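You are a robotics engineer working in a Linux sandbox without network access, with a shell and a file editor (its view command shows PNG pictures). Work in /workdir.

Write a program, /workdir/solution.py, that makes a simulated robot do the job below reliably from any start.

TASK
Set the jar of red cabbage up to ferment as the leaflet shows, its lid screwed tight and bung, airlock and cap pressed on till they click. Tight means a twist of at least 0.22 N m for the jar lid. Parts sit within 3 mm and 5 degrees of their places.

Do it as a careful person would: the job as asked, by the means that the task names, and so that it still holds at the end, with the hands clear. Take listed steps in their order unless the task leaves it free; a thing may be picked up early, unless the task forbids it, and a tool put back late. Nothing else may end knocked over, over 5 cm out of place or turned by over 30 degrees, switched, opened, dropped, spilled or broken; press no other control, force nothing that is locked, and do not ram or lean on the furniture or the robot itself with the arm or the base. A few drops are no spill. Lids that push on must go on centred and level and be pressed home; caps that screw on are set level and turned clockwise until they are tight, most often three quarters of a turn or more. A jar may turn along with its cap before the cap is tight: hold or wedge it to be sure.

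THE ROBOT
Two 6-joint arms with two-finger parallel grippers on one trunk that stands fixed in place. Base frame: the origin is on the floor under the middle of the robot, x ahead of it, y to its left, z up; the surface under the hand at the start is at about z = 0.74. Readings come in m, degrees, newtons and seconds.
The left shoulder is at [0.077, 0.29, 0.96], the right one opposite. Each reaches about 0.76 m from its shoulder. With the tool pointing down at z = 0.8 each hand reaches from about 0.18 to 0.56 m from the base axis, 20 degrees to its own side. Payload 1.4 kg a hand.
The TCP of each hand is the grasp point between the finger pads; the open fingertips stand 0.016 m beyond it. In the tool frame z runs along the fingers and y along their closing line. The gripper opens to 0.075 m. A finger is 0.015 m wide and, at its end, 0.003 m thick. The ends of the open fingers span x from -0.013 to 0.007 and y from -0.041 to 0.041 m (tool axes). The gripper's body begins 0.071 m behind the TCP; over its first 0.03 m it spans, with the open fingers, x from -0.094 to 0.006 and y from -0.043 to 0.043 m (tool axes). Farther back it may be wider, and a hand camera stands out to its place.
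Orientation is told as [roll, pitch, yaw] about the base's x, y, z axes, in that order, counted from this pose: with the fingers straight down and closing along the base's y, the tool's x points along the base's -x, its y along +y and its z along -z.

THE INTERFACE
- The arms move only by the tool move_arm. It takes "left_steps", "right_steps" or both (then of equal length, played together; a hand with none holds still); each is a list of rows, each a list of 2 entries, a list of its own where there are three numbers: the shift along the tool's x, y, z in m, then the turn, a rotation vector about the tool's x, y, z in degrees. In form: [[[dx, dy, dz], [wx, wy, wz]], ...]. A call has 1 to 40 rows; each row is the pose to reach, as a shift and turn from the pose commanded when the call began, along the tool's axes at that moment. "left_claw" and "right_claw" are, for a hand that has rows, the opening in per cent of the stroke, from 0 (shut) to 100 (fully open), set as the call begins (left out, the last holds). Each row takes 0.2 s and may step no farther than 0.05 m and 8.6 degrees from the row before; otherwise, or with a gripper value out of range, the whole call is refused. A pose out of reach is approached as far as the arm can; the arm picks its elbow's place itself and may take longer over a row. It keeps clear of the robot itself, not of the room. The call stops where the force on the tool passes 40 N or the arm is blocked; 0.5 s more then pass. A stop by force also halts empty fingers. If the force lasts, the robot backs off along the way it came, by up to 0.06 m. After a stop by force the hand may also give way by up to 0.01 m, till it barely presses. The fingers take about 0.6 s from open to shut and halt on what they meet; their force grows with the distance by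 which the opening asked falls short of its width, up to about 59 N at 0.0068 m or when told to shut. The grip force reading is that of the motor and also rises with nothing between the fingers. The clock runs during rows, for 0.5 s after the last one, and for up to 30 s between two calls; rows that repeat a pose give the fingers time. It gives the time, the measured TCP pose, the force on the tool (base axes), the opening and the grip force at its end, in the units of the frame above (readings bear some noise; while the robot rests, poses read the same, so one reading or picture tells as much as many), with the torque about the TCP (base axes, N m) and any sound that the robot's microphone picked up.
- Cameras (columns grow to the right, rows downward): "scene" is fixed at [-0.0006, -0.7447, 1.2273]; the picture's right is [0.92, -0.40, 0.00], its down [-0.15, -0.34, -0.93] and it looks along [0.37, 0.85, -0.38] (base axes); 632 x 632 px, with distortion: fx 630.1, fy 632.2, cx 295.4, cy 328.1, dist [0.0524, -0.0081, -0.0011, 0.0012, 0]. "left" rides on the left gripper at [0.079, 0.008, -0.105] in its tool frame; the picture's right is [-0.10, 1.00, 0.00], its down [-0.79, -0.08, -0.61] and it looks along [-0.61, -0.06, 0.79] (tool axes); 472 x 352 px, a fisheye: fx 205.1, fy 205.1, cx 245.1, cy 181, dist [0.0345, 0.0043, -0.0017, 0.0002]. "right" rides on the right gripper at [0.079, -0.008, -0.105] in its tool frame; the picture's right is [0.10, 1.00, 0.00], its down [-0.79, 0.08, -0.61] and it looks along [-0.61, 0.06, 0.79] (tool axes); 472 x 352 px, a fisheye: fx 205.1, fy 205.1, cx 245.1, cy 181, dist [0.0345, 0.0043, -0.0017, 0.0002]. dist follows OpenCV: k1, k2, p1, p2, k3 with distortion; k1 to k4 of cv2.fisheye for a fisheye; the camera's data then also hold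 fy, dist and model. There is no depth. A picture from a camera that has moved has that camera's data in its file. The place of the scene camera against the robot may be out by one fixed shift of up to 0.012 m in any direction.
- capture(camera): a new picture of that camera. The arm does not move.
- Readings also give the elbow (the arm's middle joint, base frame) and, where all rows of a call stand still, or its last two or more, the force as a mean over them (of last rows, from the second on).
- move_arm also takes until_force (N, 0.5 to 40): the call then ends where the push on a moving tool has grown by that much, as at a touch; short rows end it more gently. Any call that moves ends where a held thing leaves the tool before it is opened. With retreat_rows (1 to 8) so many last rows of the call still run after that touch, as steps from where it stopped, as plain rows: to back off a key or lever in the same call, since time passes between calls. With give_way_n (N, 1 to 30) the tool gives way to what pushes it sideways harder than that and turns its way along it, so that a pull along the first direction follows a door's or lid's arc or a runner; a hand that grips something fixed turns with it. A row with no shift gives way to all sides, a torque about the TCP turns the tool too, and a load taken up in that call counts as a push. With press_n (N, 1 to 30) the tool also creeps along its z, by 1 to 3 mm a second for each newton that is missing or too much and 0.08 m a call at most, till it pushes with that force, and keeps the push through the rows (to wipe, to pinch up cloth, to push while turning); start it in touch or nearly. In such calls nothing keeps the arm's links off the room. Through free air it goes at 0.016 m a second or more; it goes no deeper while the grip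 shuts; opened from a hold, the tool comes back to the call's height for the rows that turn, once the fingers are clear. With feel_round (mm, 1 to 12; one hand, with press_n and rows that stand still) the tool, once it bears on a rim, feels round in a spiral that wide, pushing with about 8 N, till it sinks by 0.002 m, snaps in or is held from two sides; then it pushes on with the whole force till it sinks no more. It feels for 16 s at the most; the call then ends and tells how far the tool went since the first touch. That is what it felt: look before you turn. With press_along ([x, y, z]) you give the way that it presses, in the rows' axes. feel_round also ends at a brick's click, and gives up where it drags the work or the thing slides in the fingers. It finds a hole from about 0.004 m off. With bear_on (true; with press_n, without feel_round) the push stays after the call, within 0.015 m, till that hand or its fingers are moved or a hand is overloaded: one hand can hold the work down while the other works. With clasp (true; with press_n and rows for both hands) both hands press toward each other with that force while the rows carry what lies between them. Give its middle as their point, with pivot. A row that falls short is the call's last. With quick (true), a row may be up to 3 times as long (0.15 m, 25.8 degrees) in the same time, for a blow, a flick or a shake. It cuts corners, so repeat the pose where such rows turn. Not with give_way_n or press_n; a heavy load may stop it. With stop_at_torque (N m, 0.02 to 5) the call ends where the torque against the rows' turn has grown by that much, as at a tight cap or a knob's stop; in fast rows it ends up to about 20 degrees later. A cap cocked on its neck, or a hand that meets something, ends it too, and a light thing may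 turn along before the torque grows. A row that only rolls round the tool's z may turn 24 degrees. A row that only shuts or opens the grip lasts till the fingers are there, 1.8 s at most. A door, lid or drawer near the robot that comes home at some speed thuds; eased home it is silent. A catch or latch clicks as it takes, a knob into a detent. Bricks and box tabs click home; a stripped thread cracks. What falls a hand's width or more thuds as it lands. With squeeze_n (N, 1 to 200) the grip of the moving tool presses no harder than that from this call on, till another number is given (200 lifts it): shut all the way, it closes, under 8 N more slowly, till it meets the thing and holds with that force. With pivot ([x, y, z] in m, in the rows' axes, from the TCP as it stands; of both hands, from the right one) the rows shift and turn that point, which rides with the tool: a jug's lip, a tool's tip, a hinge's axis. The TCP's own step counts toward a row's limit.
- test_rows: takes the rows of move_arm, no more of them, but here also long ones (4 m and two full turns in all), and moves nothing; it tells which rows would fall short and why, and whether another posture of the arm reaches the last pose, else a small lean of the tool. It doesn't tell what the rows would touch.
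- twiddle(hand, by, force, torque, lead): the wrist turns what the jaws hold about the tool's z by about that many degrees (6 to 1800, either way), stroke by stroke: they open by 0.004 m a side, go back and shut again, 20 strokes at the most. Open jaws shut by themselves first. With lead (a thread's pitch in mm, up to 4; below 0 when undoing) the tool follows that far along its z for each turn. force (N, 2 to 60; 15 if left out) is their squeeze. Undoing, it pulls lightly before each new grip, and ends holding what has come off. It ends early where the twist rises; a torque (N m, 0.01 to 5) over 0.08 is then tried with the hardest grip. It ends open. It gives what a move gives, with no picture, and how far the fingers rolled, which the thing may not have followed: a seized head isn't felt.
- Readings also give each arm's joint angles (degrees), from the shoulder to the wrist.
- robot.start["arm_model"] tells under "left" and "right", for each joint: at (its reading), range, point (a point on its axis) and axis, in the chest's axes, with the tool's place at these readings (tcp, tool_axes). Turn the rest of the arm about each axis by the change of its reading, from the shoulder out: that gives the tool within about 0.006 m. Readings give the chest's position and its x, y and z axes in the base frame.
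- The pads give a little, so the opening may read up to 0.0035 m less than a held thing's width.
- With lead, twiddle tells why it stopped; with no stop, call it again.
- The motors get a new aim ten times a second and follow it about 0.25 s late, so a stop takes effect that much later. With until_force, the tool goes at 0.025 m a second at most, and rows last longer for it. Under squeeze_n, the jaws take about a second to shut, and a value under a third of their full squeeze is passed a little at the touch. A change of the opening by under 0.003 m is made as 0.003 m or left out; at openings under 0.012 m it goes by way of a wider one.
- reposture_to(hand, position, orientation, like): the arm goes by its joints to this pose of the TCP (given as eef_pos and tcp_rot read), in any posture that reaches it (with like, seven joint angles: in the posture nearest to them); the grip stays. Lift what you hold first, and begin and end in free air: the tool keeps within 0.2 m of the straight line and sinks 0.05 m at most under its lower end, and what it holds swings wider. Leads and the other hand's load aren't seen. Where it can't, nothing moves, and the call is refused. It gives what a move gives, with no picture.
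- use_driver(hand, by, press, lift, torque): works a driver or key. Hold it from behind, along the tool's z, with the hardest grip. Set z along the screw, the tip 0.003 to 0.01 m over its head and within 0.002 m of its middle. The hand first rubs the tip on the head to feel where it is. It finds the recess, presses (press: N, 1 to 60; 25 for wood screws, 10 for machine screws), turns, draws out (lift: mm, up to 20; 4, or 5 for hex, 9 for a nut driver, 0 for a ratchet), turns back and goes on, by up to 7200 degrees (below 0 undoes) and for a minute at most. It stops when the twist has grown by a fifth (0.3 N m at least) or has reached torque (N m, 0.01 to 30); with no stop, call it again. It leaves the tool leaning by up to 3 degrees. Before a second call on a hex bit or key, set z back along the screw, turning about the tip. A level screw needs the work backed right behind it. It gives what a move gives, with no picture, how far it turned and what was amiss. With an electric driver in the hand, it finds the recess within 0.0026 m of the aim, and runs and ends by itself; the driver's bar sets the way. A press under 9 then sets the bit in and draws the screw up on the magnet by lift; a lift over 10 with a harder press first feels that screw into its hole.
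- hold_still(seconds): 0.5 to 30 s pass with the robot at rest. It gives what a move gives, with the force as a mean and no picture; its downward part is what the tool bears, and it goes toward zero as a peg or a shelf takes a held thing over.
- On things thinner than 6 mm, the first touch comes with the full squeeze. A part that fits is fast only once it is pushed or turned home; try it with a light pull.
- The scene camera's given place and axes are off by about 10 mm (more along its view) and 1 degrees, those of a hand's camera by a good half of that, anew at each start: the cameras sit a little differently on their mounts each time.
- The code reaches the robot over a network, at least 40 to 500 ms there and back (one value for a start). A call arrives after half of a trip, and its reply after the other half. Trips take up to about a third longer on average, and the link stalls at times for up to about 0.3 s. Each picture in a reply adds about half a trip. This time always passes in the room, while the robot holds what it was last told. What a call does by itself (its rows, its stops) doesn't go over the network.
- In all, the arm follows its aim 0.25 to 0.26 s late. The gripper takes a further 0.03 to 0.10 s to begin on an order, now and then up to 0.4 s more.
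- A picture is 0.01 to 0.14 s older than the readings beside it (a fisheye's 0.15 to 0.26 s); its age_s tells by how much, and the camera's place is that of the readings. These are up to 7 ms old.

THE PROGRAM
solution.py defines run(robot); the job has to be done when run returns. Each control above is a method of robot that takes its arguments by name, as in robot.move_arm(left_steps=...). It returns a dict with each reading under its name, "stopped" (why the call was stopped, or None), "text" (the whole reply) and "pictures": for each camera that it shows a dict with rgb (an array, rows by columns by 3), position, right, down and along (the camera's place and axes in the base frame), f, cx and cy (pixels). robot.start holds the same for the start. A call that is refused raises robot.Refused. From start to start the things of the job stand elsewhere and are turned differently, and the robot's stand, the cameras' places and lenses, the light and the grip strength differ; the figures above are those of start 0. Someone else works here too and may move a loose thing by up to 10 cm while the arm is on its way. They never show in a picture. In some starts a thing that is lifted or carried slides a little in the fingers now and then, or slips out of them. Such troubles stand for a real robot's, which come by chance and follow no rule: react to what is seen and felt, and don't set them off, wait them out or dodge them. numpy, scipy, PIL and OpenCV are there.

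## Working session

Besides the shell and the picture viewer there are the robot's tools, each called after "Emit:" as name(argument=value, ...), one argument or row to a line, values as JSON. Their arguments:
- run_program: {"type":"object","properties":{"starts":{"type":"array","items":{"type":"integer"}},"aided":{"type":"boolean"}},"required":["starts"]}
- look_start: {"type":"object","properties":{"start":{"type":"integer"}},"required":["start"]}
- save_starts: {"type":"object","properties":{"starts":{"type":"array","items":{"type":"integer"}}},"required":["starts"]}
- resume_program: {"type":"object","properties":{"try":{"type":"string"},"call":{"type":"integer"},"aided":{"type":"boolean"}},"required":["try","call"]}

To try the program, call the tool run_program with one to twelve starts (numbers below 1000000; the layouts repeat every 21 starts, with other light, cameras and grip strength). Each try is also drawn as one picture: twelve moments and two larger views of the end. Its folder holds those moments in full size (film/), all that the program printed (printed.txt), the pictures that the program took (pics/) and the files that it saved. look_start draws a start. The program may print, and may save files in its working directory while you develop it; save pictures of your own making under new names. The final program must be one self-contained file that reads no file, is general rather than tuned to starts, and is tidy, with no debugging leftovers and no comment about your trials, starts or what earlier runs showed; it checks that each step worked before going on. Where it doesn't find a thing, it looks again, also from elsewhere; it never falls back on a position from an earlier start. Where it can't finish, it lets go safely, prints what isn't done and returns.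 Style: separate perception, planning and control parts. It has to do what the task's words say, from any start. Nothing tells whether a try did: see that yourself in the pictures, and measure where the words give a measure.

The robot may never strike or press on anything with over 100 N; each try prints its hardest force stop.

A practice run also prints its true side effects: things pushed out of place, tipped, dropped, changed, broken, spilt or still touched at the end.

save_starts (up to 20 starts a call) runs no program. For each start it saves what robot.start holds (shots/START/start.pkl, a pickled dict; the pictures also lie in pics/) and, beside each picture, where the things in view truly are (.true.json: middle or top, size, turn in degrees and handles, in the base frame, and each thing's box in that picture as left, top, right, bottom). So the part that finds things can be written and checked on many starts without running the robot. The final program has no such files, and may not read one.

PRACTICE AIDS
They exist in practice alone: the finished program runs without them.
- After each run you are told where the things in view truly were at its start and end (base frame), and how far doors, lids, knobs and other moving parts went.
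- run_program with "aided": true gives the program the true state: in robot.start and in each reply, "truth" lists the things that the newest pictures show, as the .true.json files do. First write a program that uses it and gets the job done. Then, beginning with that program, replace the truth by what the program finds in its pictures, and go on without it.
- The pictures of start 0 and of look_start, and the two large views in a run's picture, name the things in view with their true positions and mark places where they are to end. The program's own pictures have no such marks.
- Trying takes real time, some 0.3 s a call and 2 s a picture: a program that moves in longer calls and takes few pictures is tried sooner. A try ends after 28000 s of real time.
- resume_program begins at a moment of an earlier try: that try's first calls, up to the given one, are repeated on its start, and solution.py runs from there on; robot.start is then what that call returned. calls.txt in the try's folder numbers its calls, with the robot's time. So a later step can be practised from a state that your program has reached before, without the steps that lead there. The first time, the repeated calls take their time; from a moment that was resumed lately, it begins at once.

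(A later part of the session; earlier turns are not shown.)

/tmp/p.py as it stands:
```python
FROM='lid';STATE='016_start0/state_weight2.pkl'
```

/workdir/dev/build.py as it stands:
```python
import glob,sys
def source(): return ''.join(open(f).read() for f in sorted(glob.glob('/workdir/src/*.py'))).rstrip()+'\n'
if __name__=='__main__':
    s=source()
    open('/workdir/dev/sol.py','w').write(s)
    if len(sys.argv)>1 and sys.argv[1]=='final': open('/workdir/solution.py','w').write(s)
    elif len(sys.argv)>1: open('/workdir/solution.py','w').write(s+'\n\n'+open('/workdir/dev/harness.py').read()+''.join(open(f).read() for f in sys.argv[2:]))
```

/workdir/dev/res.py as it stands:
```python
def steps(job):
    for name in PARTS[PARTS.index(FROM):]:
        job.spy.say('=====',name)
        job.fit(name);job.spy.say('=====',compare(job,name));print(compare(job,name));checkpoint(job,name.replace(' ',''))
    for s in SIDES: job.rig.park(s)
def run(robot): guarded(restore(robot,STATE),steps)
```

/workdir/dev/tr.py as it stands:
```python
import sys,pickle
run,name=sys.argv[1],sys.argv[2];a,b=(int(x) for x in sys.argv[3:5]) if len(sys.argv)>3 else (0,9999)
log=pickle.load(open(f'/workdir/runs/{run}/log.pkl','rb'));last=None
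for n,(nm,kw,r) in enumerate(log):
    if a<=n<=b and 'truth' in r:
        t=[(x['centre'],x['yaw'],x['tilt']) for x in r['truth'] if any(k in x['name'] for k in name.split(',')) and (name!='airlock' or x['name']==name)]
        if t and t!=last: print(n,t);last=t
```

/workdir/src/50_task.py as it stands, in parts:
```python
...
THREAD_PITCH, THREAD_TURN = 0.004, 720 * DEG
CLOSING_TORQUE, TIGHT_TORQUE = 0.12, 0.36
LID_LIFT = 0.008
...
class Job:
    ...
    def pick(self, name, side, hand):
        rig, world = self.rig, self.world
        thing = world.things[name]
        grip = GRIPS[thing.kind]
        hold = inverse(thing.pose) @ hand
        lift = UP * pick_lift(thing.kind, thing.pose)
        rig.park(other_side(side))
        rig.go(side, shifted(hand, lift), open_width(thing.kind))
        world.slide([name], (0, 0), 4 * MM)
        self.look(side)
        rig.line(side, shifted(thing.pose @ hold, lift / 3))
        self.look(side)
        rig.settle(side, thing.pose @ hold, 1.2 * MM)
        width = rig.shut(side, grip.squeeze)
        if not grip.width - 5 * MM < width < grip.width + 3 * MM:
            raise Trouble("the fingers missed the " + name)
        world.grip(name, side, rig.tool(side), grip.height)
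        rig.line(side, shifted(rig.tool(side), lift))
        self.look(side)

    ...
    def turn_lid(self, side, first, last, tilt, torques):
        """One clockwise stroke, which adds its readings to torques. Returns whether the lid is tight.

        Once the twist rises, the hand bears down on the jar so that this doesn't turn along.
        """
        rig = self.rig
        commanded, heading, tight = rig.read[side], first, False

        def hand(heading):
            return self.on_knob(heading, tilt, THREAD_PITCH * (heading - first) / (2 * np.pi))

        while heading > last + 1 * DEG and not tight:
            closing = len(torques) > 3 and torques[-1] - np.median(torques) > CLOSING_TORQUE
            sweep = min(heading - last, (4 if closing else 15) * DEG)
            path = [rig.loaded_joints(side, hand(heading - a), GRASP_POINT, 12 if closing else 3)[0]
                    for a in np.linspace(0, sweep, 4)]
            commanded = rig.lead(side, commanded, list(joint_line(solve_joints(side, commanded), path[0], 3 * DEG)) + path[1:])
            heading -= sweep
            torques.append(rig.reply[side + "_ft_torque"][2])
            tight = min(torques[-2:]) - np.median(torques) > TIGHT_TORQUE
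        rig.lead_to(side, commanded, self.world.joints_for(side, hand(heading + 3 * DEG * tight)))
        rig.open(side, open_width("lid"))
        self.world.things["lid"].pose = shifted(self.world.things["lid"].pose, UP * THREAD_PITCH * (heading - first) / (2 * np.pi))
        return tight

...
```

```bash
cd /workdir; tail -42 runs/017_start0/trace.txt | cut -c1-200; python3 dev/tr.py 017_start0 "jar" 30 150 | awk 'NR<4 || NR>46'
```

```text
#128 t386 move l n6 d[ 0.   0.9 -0.1]  -> p[510.6  73.6 916. ] F[0.5 0.1 4.2] M[0.04, 0.27, 0.06] w45.0 g34  
#129 t388 move l n6 d[-0.1  1.1 -0.1]  -> p[511.3  74.7 915.5] F[-2.9  1.5  2.2] M[-0.06, 0.03, 0.02] w45.0 g34  
#130 t390 move l n6 d[-0.   0.4 -0.1]  -> p[511.6  75.  915.6] F[-4.   1.7  0.6] M[0.0, -0.24, 0.02] w45.0 g34  
#131 t391 move l n3 d[-4.   1.8 -2.1]  -> p[511.5  74.5 916.4] F[-3.   1.4  0.5] M[0.01, -0.36, 0.06] w45.0 g34  
#132 t392 move l n2 d[0. 0. 0.] {'left_claw': 82.67} -> p[512.   73.6 916.6] F[-1.2  0.8 -0.2] M[0.03, 0.0, 0.02] w61.9 g0  
#133 t394 move l n3 d[-3.5 -0.  -7.2]  -> p[512.4  73.5 924.3] F[-0.6  0.3 -0.2] M[0.02, 0.02, 0.03] w61.9 g0  
#134 t395 move l n1 d[ 0.1 -1.1 -0.4]  -> p[511.   73.4 923.3] F[ 2.3 -0.2  0.2] M[0.02, -0.01, -0.01] w61.9 g0  
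#135 t400 move l n22 d[-4.1  1.9  0.6]  -> p[514.2  68.9 927.4] F[-2.5  2.  -0.7] M[0.0, 0.0, 0.03] w61.9 g0  
#136 capture left
   seen l.jar:0.6/0.4 l.lid:1.0/0.9
#137 t401 move l n3 d[4.5 2.4 9.4]  -> p[512.3  70.7 916.3] F[ 0.2 -0.2  0.4] M[0.01, 0.05, -0.04] w61.9 g0  
#138 t403 move l n3 d[-1.1 -1.1  0.4]  -> p[514.1  70.5 915.9] F[-0.2 -0.4 -0.1] M[0.0, -0.04, 0.03] w61.9 g0  
#139 t405 move l n3 d[0. 0. 0.] {'squeeze_n': 40, 'left_claw': 0.0} -> p[514.4  71.6 916.6] F[ 0.7 -0.8  1.5] M[0.21, 0.24, 0.01] w44.5 g35  
#140 t406 move l n6 d[5.8 3.2 1.8]  -> p[513.1  71.3 915.5] F[ 0.6 -0.1  5.3] M[-0.01, -0.01, 0.03] w44.3 g34  
#141 t408 move l n6 d[0.9 1.1 0. ]  -> p[512.6  71.8 915.4] F[ 0.4 -0.6  6.3] M[-0.05, -0.03, 0.02] w44.3 g35  
#142 t410 move l n6 d[ 0.7  0.9 -0. ]  -> p[511.7  70.9 915.2] F[-0.3  0.6  4.1] M[-0.16, -0.02, 0.03] w44.3 g34  
#143 t412 move l n6 d[ 0.5  0.7 -0.1]  -> p[511.4  71.6 915. ] F[-1.1  0.4  4.1] M[-0.04, -0.05, 0.19] w44.3 g35  
#144 t414 move l n6 d[18.9  0.5  4.6]  -> p[510.5  71.8 912.9] F[ 1.1 -0.  14. ] M[-0.12, 0.06, 0.21] w43.9 g32  
#145 t416 move l n6 d[-0.1  0.4 -0. ]  -> p[510.4  71.8 912.8] F[-0.   1.  12.6] M[-0.22, 0.08, 0.25] w43.9 g32  
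#146 t418 move l n6 d[-0.2  0.4 -0.1]  -> p[510.4  72.1 912.9] F[ 0.9 -0.3 12.7] M[-0.13, 0.06, 0.28] w43.9 g32  
#147 t420 move l n6 d[-0.2  0.5 -0.1]  -> p[510.4  72.5 912.6] F[-1.7  0.8 11.4] M[-0.13, -0.07, 0.3] w43.9 g33  
#148 t422 move l n6 d[-0.3  0.5 -0.1]  -> p[510.3  72.9 912.6] F[-0.8  0.1 12.2] M[-0.07, -0.05, 0.37] w43.9 g31  
#149 t424 move l n6 d[-0.3  0.6 -0.1]  -> p[510.6  73.1 912.3] F[-1.7 -0.1 11.4] M[-0.02, -0.07, 0.55] w43.7 g32  
#150 t425 move l n6 d[-0.4  0.6 -0.1]  -> p[510.3  73.1 912.4] F[-1.4 -1.  10.7] M[0.01, 0.0, 0.8] w43.9 g32  
#151 t427 move l n4 d[-21.    5.7  -8.5]  -> p[511.4  71.6 915.4] F[ 0.3 -0.   0.4] M[-0.11, 0.18, 0.26] w43.9 g32  
#152 t428 move l n2 d[0. 0. 0.] {'left_claw': 82.67} -> p[511.6  72.8 914.4] F[ 0.1 -0.  -0.5] M[0.0, 0.01, -0.02] w61.9 g0  
#153 t430 move l n6 d[-17.8  -0.7 -35.9]  -> p[511.7  71.3 955.1] F[-2.4  1.3 -0.8] M[0.0, 0.01, -0.02] w61.9 g0  
#154 capture left
#155 capture right
   seen l.jar:0.4/0.1 l.lid:1.0/0.9 l.bung:1.0/1.0 l.cap:1.0/1.0 l.airlock:1.0/0.9 r.bung:1.0/1.0 r.cap:1.0/1.0
===== lid true[  0.   0. 155.] tilt0 est[  0.    0.2 155. ] tilt0.6 err[0.  0.2 0. ]
== checkpoint lid 155
===== bung
#156 t437 move l n24 d[ 412.9   12.9 -321.2]  -> p[ 223.7  494.8 1061.9] F[0.3 0.9 1. ] M[-0.04, 0.01, -0.02] w61.9 g0  
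#157 t441 move r n20 d[ 94.1 283.4 221.3] {'right_claw': 58.67} -> p[ 422.  -286.7  822.4] F[0.4 0.4 0.3] M[-0.02, -0.03, -0.02] w43.9 g0  
#158 capture right
   seen r.jar:0.3/0.9 r.lid:0.6/0.9 r.bung:1.0/1.0 r.cap:0.6/1.0
#159 t443 move r n5 d[18.7  0.2 17. ]  -> p[ 421.  -285.   797.3] F[-0.2 -0.   1. ] M[0.0, 0.01, 0.01] w43.9 g0  
#160 capture right
   seen r.jar:0.2/0.7 r.lid:0.6/0.9 r.bung:1.0/1.0 r.cap:0.6/1.0
#161 t445 move r n3 d[ 8.4 -0.5  8.6]  -> p[ 421.2 -284.5  785.2] F[ 0.3 -0.2  0.8] M[0.02, 0.02, -0.01] w43.9 g0  
#162 t448 move r n3 d[0. 0. 0.] {'squeeze_n': 25, 'right_claw': 0.0} -> p[ 420.9 -285.   785.1] F[ 0.1 -0.1 -0. ] M[-0.02, -0.01, 0.0] w23.0 g22  
30 [([0.513, 0.074, 0.815], 56.0, 0), ([0.513, 0.074, 0.903], 126.0, 0)]
40 [([0.513, 0.074, 0.815], 56.0, 0), ([0.513, 0.074, 0.903], 112.0, 0)]
41 [([0.513, 0.074, 0.815], 56.0, 0), ([0.513, 0.074, 0.903], 97.0, 0)]
124 [([0.513, 0.074, 0.815], 55.0, 0), ([0.513, 0.074, 0.896], -92.0, 0)]
125 [([0.513, 0.074, 0.815], 55.0, 0), ([0.513, 0.074, 0.896], -107.0, 0)]
126 [([0.513, 0.074, 0.815], 55.0, 0), ([0.513, 0.074, 0.896], -122.0, 0)]
127 [([0.513, 0.074, 0.815], 55.0, 0), ([0.513, 0.074, 0.896], -137.0, 0)]
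128 [([0.513, 0.074, 0.815], 55.0, 0), ([0.513, 0.074, 0.896], -152.0, 0)]
129 [([0.513, 0.074, 0.815], 55.0, 0), ([0.513, 0.074, 0.896], -167.0, 0)]
130 [([0.513, 0.074, 0.815], 55.0, 0), ([0.513, 0.074, 0.895], -172.0, 0)]
131 [([0.513, 0.074, 0.815], 55.0, 0), ([0.513, 0.074, 0.896], -172.0, 0)]
132 [([0.513, 0.074, 0.815], 55.0, 0), ([0.513, 0.074, 0.895], -172.0, 0)]
140 [([0.513, 0.074, 0.815], 55.0, 0), ([0.513, 0.074, 0.895], 173.0, 0)]
141 [([0.513, 0.074, 0.815], 55.0, 0), ([0.513, 0.074, 0.895], 158.0, 0)]
142 [([0.513, 0.074, 0.815], 55.0, 0), ([0.513, 0.074, 0.895], 144.0, 0)]
143 [([0.513, 0.074, 0.815], 55.0, 0), ([0.513, 0.074, 0.895], 130.0, 0)]
144 [([0.513, 0.074, 0.815], 55.0, 0), ([0.513, 0.074, 0.895], 128.0, 0)]
145 [([0.513, 0.074, 0.815], 55.0, 0), ([0.513, 0.074, 0.895], 125.0, 0)]
146 [([0.513, 0.074, 0.815], 55.0, 0), ([0.513, 0.074, 0.895], 121.0, 0)]
147 [([0.513, 0.074, 0.815], 55.0, 0), ([0.513, 0.074, 0.895], 117.0, 0)]
148 [([0.513, 0.074, 0.815], 55.0, 0), ([0.513, 0.074, 0.895], 114.0, 0)]
149 [([0.513, 0.074, 0.815], 55.0, 0), ([0.513, 0.074, 0.895], 111.0, 0)]
150 [([0.512, 0.074, 0.815], 54.0, 0), ([0.512, 0.074, 0.895], 110.0, 0)]
```

```bash
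cd /workdir; grep -h "squeeze_n" runs/01[1-6]_start0/trace.txt | cut -c1-200 | head -20; python3 dev/ov.py 017_start0 3 140,60,340,260 2 158 160
```

```text
#9 t389 move r n3 d[0. 0. 0.] {'squeeze_n': 25, 'right_claw': 0.0} -> p[ 420.6 -285.4  782.2] F[-0.1 -0.   0.1] M[0.0, -0.01, -0.01] w23.4 g22  
#10 t446 move l n3 d[0. 0. 0.] {'squeeze_n': 25, 'left_claw': 0.0} -> p[372.3  24.2 765.4] F[ 0.8 -0.8  1.1] M[0.06, 0.04, 0.01] w33.1 g22  
#9 t520 move l n3 d[0. 0. 0.] {'squeeze_n': 15, 'left_claw': 0.0} -> p[240.9  70.6 782.4] F[ 0.1 -0.1  0.1] M[0.05, 0.0, 0.02] w21.2 g13  
#31 t551 move l n3 d[0. 0. 0.] {'squeeze_n': 20, 'left_claw': 0.0} -> p[ 347.6 -172.6  763.8] F[-0.1 -0.  -0.1] M[0.02, -0.01, 0.0] w40.3 g17  
#29 t60 move l n3 d[0. 0. 0.] {'squeeze_n': 25, 'left_claw': 0.0} -> p[316.7 176.1 784.7] F[-0.1  0.2 -0. ] M[-0.01, 0.0, 0.02] w11.0 g25  
#60 t109 move l n3 d[0. 0. 0.] {'squeeze_n': 30, 'left_claw': 0.0} -> p[338.7 292.5 761.4] F[-0.4  0.2  0.1] M[0.01, -0.04, -0.02] w52.7 g26  
#86 t152 move l n3 d[0. 0. 0.] {'squeeze_n': 30, 'left_claw': 0.0} -> p[533.4 237.3 761.3] F[ 0.  -0.   0.8] M[0.07, 0.0, 0.03] w53.3 g27  
#115 t196 move l n3 d[0. 0. 0.] {'squeeze_n': 40, 'left_claw': 0.0} -> p[523.3 383.  774. ] F[-0.9 -0.   0.8] M[0.0, -0.02, 0.01] w44.8 g34  
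#29 t60 move l n3 d[0. 0. 0.] {'squeeze_n': 25, 'left_claw': 0.0} -> p[317.7 176.7 785.1] F[-0.  0.  0.] M[-0.01, -0.01, 0.02] w11.0 g25  
#53 t102 move l n3 d[0. 0. 0.] {'squeeze_n': 30, 'left_claw': 0.0} -> p[341.  291.8 760.2] F[-0.9  0.3  0.8] M[-0.02, -0.04, 0.01] w51.8 g29  
#78 t144 move l n3 d[0. 0. 0.] {'squeeze_n': 30, 'left_claw': 0.0} -> p[533.4 237.6 761.6] F[-0.1  0.2  0.8] M[-0.03, 0.06, 0.03] w53.1 g27  
#103 t184 move l n3 d[0. 0. 0.] {'squeeze_n': 40, 'left_claw': 0.0} -> p[524.  382.5 773.8] F[0.  0.3 2. ] M[-0.05, 0.01, -0.04] w44.8 g34  
#148 t242 move l n3 d[0. 0. 0.] {'squeeze_n': 40, 'left_claw': 0.0} -> p[516.4  74.  920. ] F[-0.  -0.2  2.9] M[-0.23, -0.26, -0.04] w44.5 g34  
#162 t269 move l n3 d[0. 0. 0.] {'squeeze_n': 40, 'left_claw': 0.0} -> p[515.9  73.8 919.3] F[-2.8  1.   4.4] M[-0.14, -0.12, -0.03] w44.1 g33  
#175 t295 move l n3 d[0. 0. 0.] {'squeeze_n': 40, 'left_claw': 0.0} -> p[515.3  73.9 918. ] F[-4.1  0.3  9.4] M[0.05, -0.02, 0.01] w44.5 g34  
#188 t322 move l n3 d[0. 0. 0.] {'squeeze_n': 40, 'left_claw': 0.0} -> p[515.2  72.8 916.8] F[-2.4  1.1 16.8] M[0.26, 0.49, 0.04] w43.9 g35  
#202 t349 move l n3 d[0. 0. 0.] {'squeeze_n': 40, 'left_claw': 0.0} -> p[511.6  73.3 914.2] F[ 4.4 -1.3 19.2] M[0.65, 0.39, 0.0] w44.6 g34  
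#216 t377 move l n3 d[0. 0. 0.] {'squeeze_n': 40, 'left_claw': 0.0} -> p[510.3  75.1 913.3] F[ 3.2 -2.6 22.6] M[0.72, 0.49, 0.01] w45.2 g34  
#237 t416 move l n3 d[0. 0. 0.] {'squeeze_n': 40, 'left_claw': 0.0} -> p[509.4  73.2 911.2] F[-7.  -3.1 26.3] M[0.06, -0.11, -0.1] w44.5 g34  
```

View /workdir/pics/m.png

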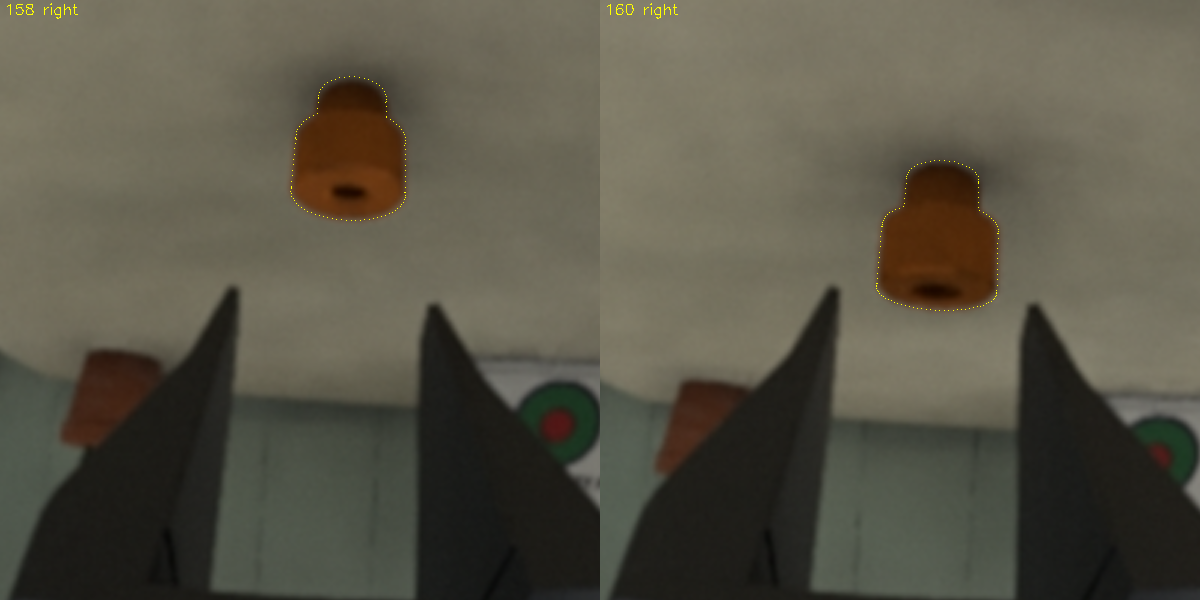

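```bash
cd /workdir; sed -i 's/if not grip.width - 5 \* MM < width < grip.width + 3 \* MM:/if not 0.75 * grip.width - 2 * MM < width < grip.width + 3 * MM:/; s/tight = min(torques\[-2:\]) - np.median(torques) > TIGHT_TORQUE/tight = closing and torques[-1] - np.median(torques) > TIGHT_TORQUE/; s/TIGHT_TORQUE = 0.12, 0.36/TIGHT_TORQUE = 0.12, 0.38/; s/(4 if closing else 15)/(3 if closing else 15)/' src/50_task.py; tail -1 runs/017_start0/calls.txt | cut -c1-100; echo "FROM='bung';STATE='017_start0/state_lid.pkl'" > /tmp/p.py; python3 dev/build.py dev /tmp/p.py dev/res.py
```

```text
257 447.5 s move_arm
```

Emit:
resume_program(
  try="017_start0",
  call=250,
  aided=true,
)

```text
start 0: the program ran to its end; ended at 591 s after 106 calls; force stops 0; side effects: none; picture: runs/018_start0/film.png
truly, at the start (base frame, m): pickling jar middle [0.513, 0.074, 0.815], turned 56.0 degrees; pressing grid middle [0.319, 0.179, 0.763], turned -15.0 degrees; pickle weight middle [0.341, 0.293, 0.748], turned 13.0 degrees; pickle weight middle [0.535, 0.238, 0.748], turned 48.0 degrees; airlock float middle [0.246, 0.07, 0.758], turned -41.0 degrees; jar lid middle [0.524, 0.382, 0.756], turned 165.0 degrees; rubber bung middle [0.426, -0.287, 0.755], turned -81.0 degrees; airlock middle [0.37, 0.044, 0.757], turned -75.0 degrees; airlock cap middle [0.349, -0.17, 0.748], turned -6.0 degrees; airlock stand middle [0.475, -0.08, 0.752], turned -90.0 degrees
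truly, at the end (base frame, m): pickling jar middle [0.511, 0.077, 0.815], turned 42.0 degrees; pressing grid middle [0.51, 0.078, 0.863], turned -29.0 degrees; pickle weight middle [0.509, 0.078, 0.852], turned -31.0 degrees; pickle weight middle [0.51, 0.078, 0.868], turned 10.0 degrees; airlock float middle [0.287, 0.13, 0.758], turned -41.0 degrees; jar lid middle [0.511, 0.077, 0.895], turned 113.0 degrees; rubber bung middle [0.511, 0.077, 0.912], turned -37.0 degrees; airlock middle [0.511, 0.077, 0.945], turned 149.0 degrees; airlock cap middle [0.349, -0.17, 0.748], turned -6.0 degrees; airlock stand middle [0.475, -0.08, 0.752], turned -90.0 degrees
bung true[  0.   0. 172.] tilt0 est[  0.1  -0.3 172.1] tilt0.1 err[ 0.1 -0.3  0.1]
airlock true[  0.   0. 205.] tilt0 est[  0.2   0.3 206.1] tilt0.1 err[0.2 0.3 1.1]
Traceback (most recent call last):
  File "solution.py", line 1757, in guarded
    try: fn(job)
         ~~^^^^^
  File "solution.py", line 1764, in steps
    job.fit(name);job.spy.say('=====',compare(job,name));print(compare(job,name));checkpoint(job,name.replace(' ',''))
    ~~~~~~~^^^^^^
  File "solution.py", line 1597, in fit
    self.take(name)
    ~~~~~~~~~^^^^^^
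  File "solution.py", line 1512, in take
    self.pick(name, plan.side, plan.hand)
    ~~~~~~~~~^^^^^^^^^^^^^^^^^^^^^^^^^^^^
  File "solution.py", line 1503, in pick
    raise Trouble("the fingers missed the " + name)
<run_path>.Trouble: the fingers missed the float
```

```bash
cd /workdir; python3 dev/tr.py 018_start0 "jar" ; python3 dev/tr.py 018_start0 "float"; sed -n '14,64p' runs/018_start0/trace.txt | cut -c1-190
```

```text
0 [([0.511, 0.077, 0.815], 42.0, 0), ([0.511, 0.077, 0.895], 113.0, 0)]
84 [([0.511, 0.077, 0.815], 42.0, 0), ([0.51, 0.078, 0.895], 113.0, 0)]
86 [([0.511, 0.077, 0.815], 42.0, 0), ([0.511, 0.077, 0.895], 113.0, 0)]
95 [([0.512, 0.077, 0.816], 42.0, 1), ([0.512, 0.077, 0.895], 113.0, 1)]
96 [([0.511, 0.077, 0.815], 42.0, 0), ([0.511, 0.077, 0.895], 113.0, 0)]
0 [([0.246, 0.07, 0.758], -41.0, 0)]
101 [([0.287, 0.13, 0.758], -41.0, 0)]
   held bung true[ -84. -364.   52.] tilt0 est[ -86.  -365.5   51.9] tilt0.5 err[-2.  -1.5 -0.1] inhand [-0.8  0.   8.1] sd [0.5 0.2 0.8]
#10 t454 move r n21 d[-142.9  383.7  -57.9]  -> p[499.7  87.5 987. ] F[-2.2 -1.3 -0.9] M[-0.01, -0.02, 0.02] w23.2 g22  
#11 t459 move l n21 d[ 110.6 -358.2   46.6] {'left_claw': 100.0} -> p[438.5 192.4 987.8] F[-1.  -0.2  0. ] M[-0.01, 0.0, -0.01] w75.1 g0  
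#12 capture left
#13 capture right
   seen l.lid:1.0/0.6 l.bung:0.7/0.8 l.cap:1.0/0.9 l.airlock:0.2/0.6 r.lid:1.0/1.0 r.bung:0.7/1.0
   held bung true[ -2.   3. 211.] tilt1 est[ -1.4   3.3 211.6] tilt0.7 err[0.6 0.3 0.6] inhand [-0.6  0.1  8.1] sd [0.4 0.2 0.6]
#14 t462 move r n4 d[15.3 -4.5 15.1]  -> p[502.3  84.8 964.1] F[-1.5 -1.1 -0.7] M[0.0, 0.0, 0.01] w26.5 g25  
#15 t463 move r n3 d[-1.3 -0.1 -0.2]  -> p[503.1  85.  964.4] F[-1.2 -1.  -0.7] M[0.0, 0.01, -0.05] w26.5 g26  
#16 capture left
#17 capture right
   seen l.lid:0.9/0.7 l.bung:0.7/0.6 l.cap:1.0/1.0 l.airlock:0.2/0.6 r.jar:0.1/0.0 r.lid:0.9/0.9 r.bung:0.8/0.7
   held bung true[  1.   0. 188.] tilt1 est[  1.5   0.2 188.8] tilt0.1 err[0.5 0.2 0.8] inhand [-0.5  0.1  8.1] sd [0.3 0.2 0.4]
#18 t465 move r n3 d[ 0.1  1.  -1.7]  -> p[501.9  84.5 963.4] F[2.7 1.7 0.2] M[0.0, -0.01, -0.02] w26.5 g25  
#19 t467 move r n3 d[-2.4 -0.1 -0.4]  -> p[502.5  85.9 968.6] F[-0.9 -0.6 -0.6] M[0.01, 0.02, -0.03] w26.5 g25  
#20 t468 move r n3 d[ 2.2 -1.1  2.3]  -> p[503.   85.1 965.1] F[0.4 0.1 0.4] M[-0.06, -0.04, -0.01] w26.5 g25  
#21 capture left
#22 capture right
   seen l.lid:0.9/0.7 l.bung:0.8/0.6 l.cap:1.0/1.0 l.airlock:0.2/0.7 r.jar:0.1/0.0 r.lid:0.9/0.9 r.bung:0.7/0.8
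   held bung true[  1.   0. 189.] tilt1 est[  1.6   0.2 189.6] tilt0.2 err[0.6 0.2 0.6] inhand [-0.4  0.   8.1] sd [0.2 0.1 0.3]
#23 t470 move r n3 d[ 0.7  1.1 -1.2]  -> p[501.8  85.5 965.6] F[-2.1 -1.8 -0.8] M[0.03, -0.01, -0.01] w26.5 g26  
#24 t471 move r n3 d[-0.2 -0.7  0.4]  -> p[502.3  85.2 965.8] F[-0.8 -0.5 -0.3] M[0.02, 0.01, 0.03] w26.5 g25  
#25 capture left
#26 capture right
   seen l.lid:1.0/0.7 l.bung:0.8/0.6 l.cap:1.0/1.0 l.airlock:0.2/0.6 r.jar:0.1/0.0 r.lid:0.9/0.9 r.bung:0.7/0.8
   held bung true[  1.   0. 190.] tilt1 est[  1.6  -0.4 190.3] tilt0.1 err[ 0.6 -0.4  0.3] inhand [-0.3  0.   8. ] sd [0.2 0.1 0.3]
#27 t474 move r n5 d[6.8 1.1 5.7]  -> p[500.8  86.3 955.9] F[1.8 1.3 0.3] M[0.0, 0.03, 0.0] w26.5 g25  
#28 capture left
#29 capture right
   seen l.lid:0.9/0.7 l.bung:0.4/0.5 l.cap:1.0/1.0 l.airlock:0.2/0.7 r.jar:0.2/0.0 r.lid:0.9/0.9 r.bung:0.5/0.8
   held bung true[  0.   0. 179.] tilt1 est[  0.2  -0.4 180. ] tilt0.4 err[ 0.2 -0.4  1. ] inhand [-0.3  0.   8. ] sd [0.2 0.1 0.3]
#30 t476 move r n3 d[0. 0. 0.] {'squeeze_n': 40, 'right_claw': 0.0} -> p[501.3  85.9 956.3] F[-0.3 -0.4 -0.2] M[0.02, -0.02, 0.01] w26.5 g35  
#31 t477 move r n3 d[ 3.8 -0.3  0.3]  -> p[500.7  86.1 954.8] F[-0.7 -0.8 -1. ] M[0.03, -0.03, 0.0] w26.5 g35  
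#32 t478 move r n3 d[ 2.9 -0.2  1.3]  -> p[500.8  85.8 952.7] F[-0.3 -0.4 -1.2] M[0.06, -0.03, 0.0] w26.5 g35  
#33 t480 move r n3 d[ 2.5 -0.2  1.7]  -> p[501.1  85.  949.8] F[ 1.6  1.8 -0.1] M[0.03, -0.04, -0.02] w26.5 g36  
#34 t481 move r n3 d[ 1.9 -0.1  2.3]  -> p[501.   85.7 949. ] F[-1.4 -1.3  1. ] M[0.05, -0.01, 0.01] w26.5 g35  
#35 t482 move r n3 d[ 3.9 -0.3  0.2]  -> p[500.5  85.8 948.8] F[-0.5 -0.4  2.1] M[0.05, 0.0, -0.01] w26.5 g35  
#36 t484 move r n3 d[10.5 -0.9  0.3]  -> p[500.   85.6 948. ] F[-0.9 -0.8  3.2] M[0.05, -0.02, 0.0] w26.5 g35  
#37 t485 move r n3 d[10.  -0.8  0.7]  -> p[499.7  85.2 946.9] F[0.2 0.3 6.8] M[0.1, -0.08, -0.01] w26.5 g35  
#38 t486 move r n3 d[11.1 -0.9 -0.5]  -> p[498.7  84.4 945.4] F[2.  2.1 8.5] M[0.12, -0.04, 0.0] w26.5 g35  
#39 t487 move r n3 d[ 9.5 -0.7  1.1]  -> p[498.4  84.2 944.2] F[0.8 1.2 9.3] M[0.13, -0.09, 0.02] w26.5 g35  
#40 t489 move r n3 d[ 9.4 -0.7  1.3]  -> p[497.7  84.2 943.1] F[ 2.4  2.4 13.9] M[0.08, -0.04, 0.02] w26.5 g35  
#41 t490 move r n3 d[11.1 -0.9 -0.9]  -> p[497.9  83.8 942.5] F[ 2.   2.2 12.7] M[0.16, -0.15, 0.02] w26.5 g35  
#42 t491 move r n3 d[ 8.2 -0.6  2.3]  -> p[496.7  84.3 939.8] F[ 3.6  2.2 15.4] M[0.26, -0.06, 0.01] w26.5 g35  {'heard': 'snap'}
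#43 t493 move r n7 d[-81.7   6.2 -21.7]  -> p[501.3  86.1 949.5] F[ 0.5  0.6 -3.6] M[0.04, -0.01, -0.02] w26.5 g36  
#44 t495 move r n2 d[0. 0. 0.] {'right_claw': 45.33} -> p[502.3  87.  952.6] F[ 0.7  0.6 -1. ] M[0.0, 0.02, 0.03] w34.4 g0  
#45 t497 move r n6 d[-27.4   1.9 -28.9]  -> p[501.8  87.1 993.8] F[-1.7 -1.9 -0.6] M[-0.01, -0.01, 0.05] w34.4 g0  
#46 capture left
#47 capture right
   seen l.lid:0.9/0.6 l.bung:0.5/0.7 l.cap:1.0/1.0 l.airlock:0.2/0.7 r.lid:0.8/0.9 r.bung:0.7/1.0
===== bung true[  0.   0. 172.] tilt0 est[  0.1  -0.3 172.1] tilt0.1 err[ 0.1 -0.3  0.1]
```

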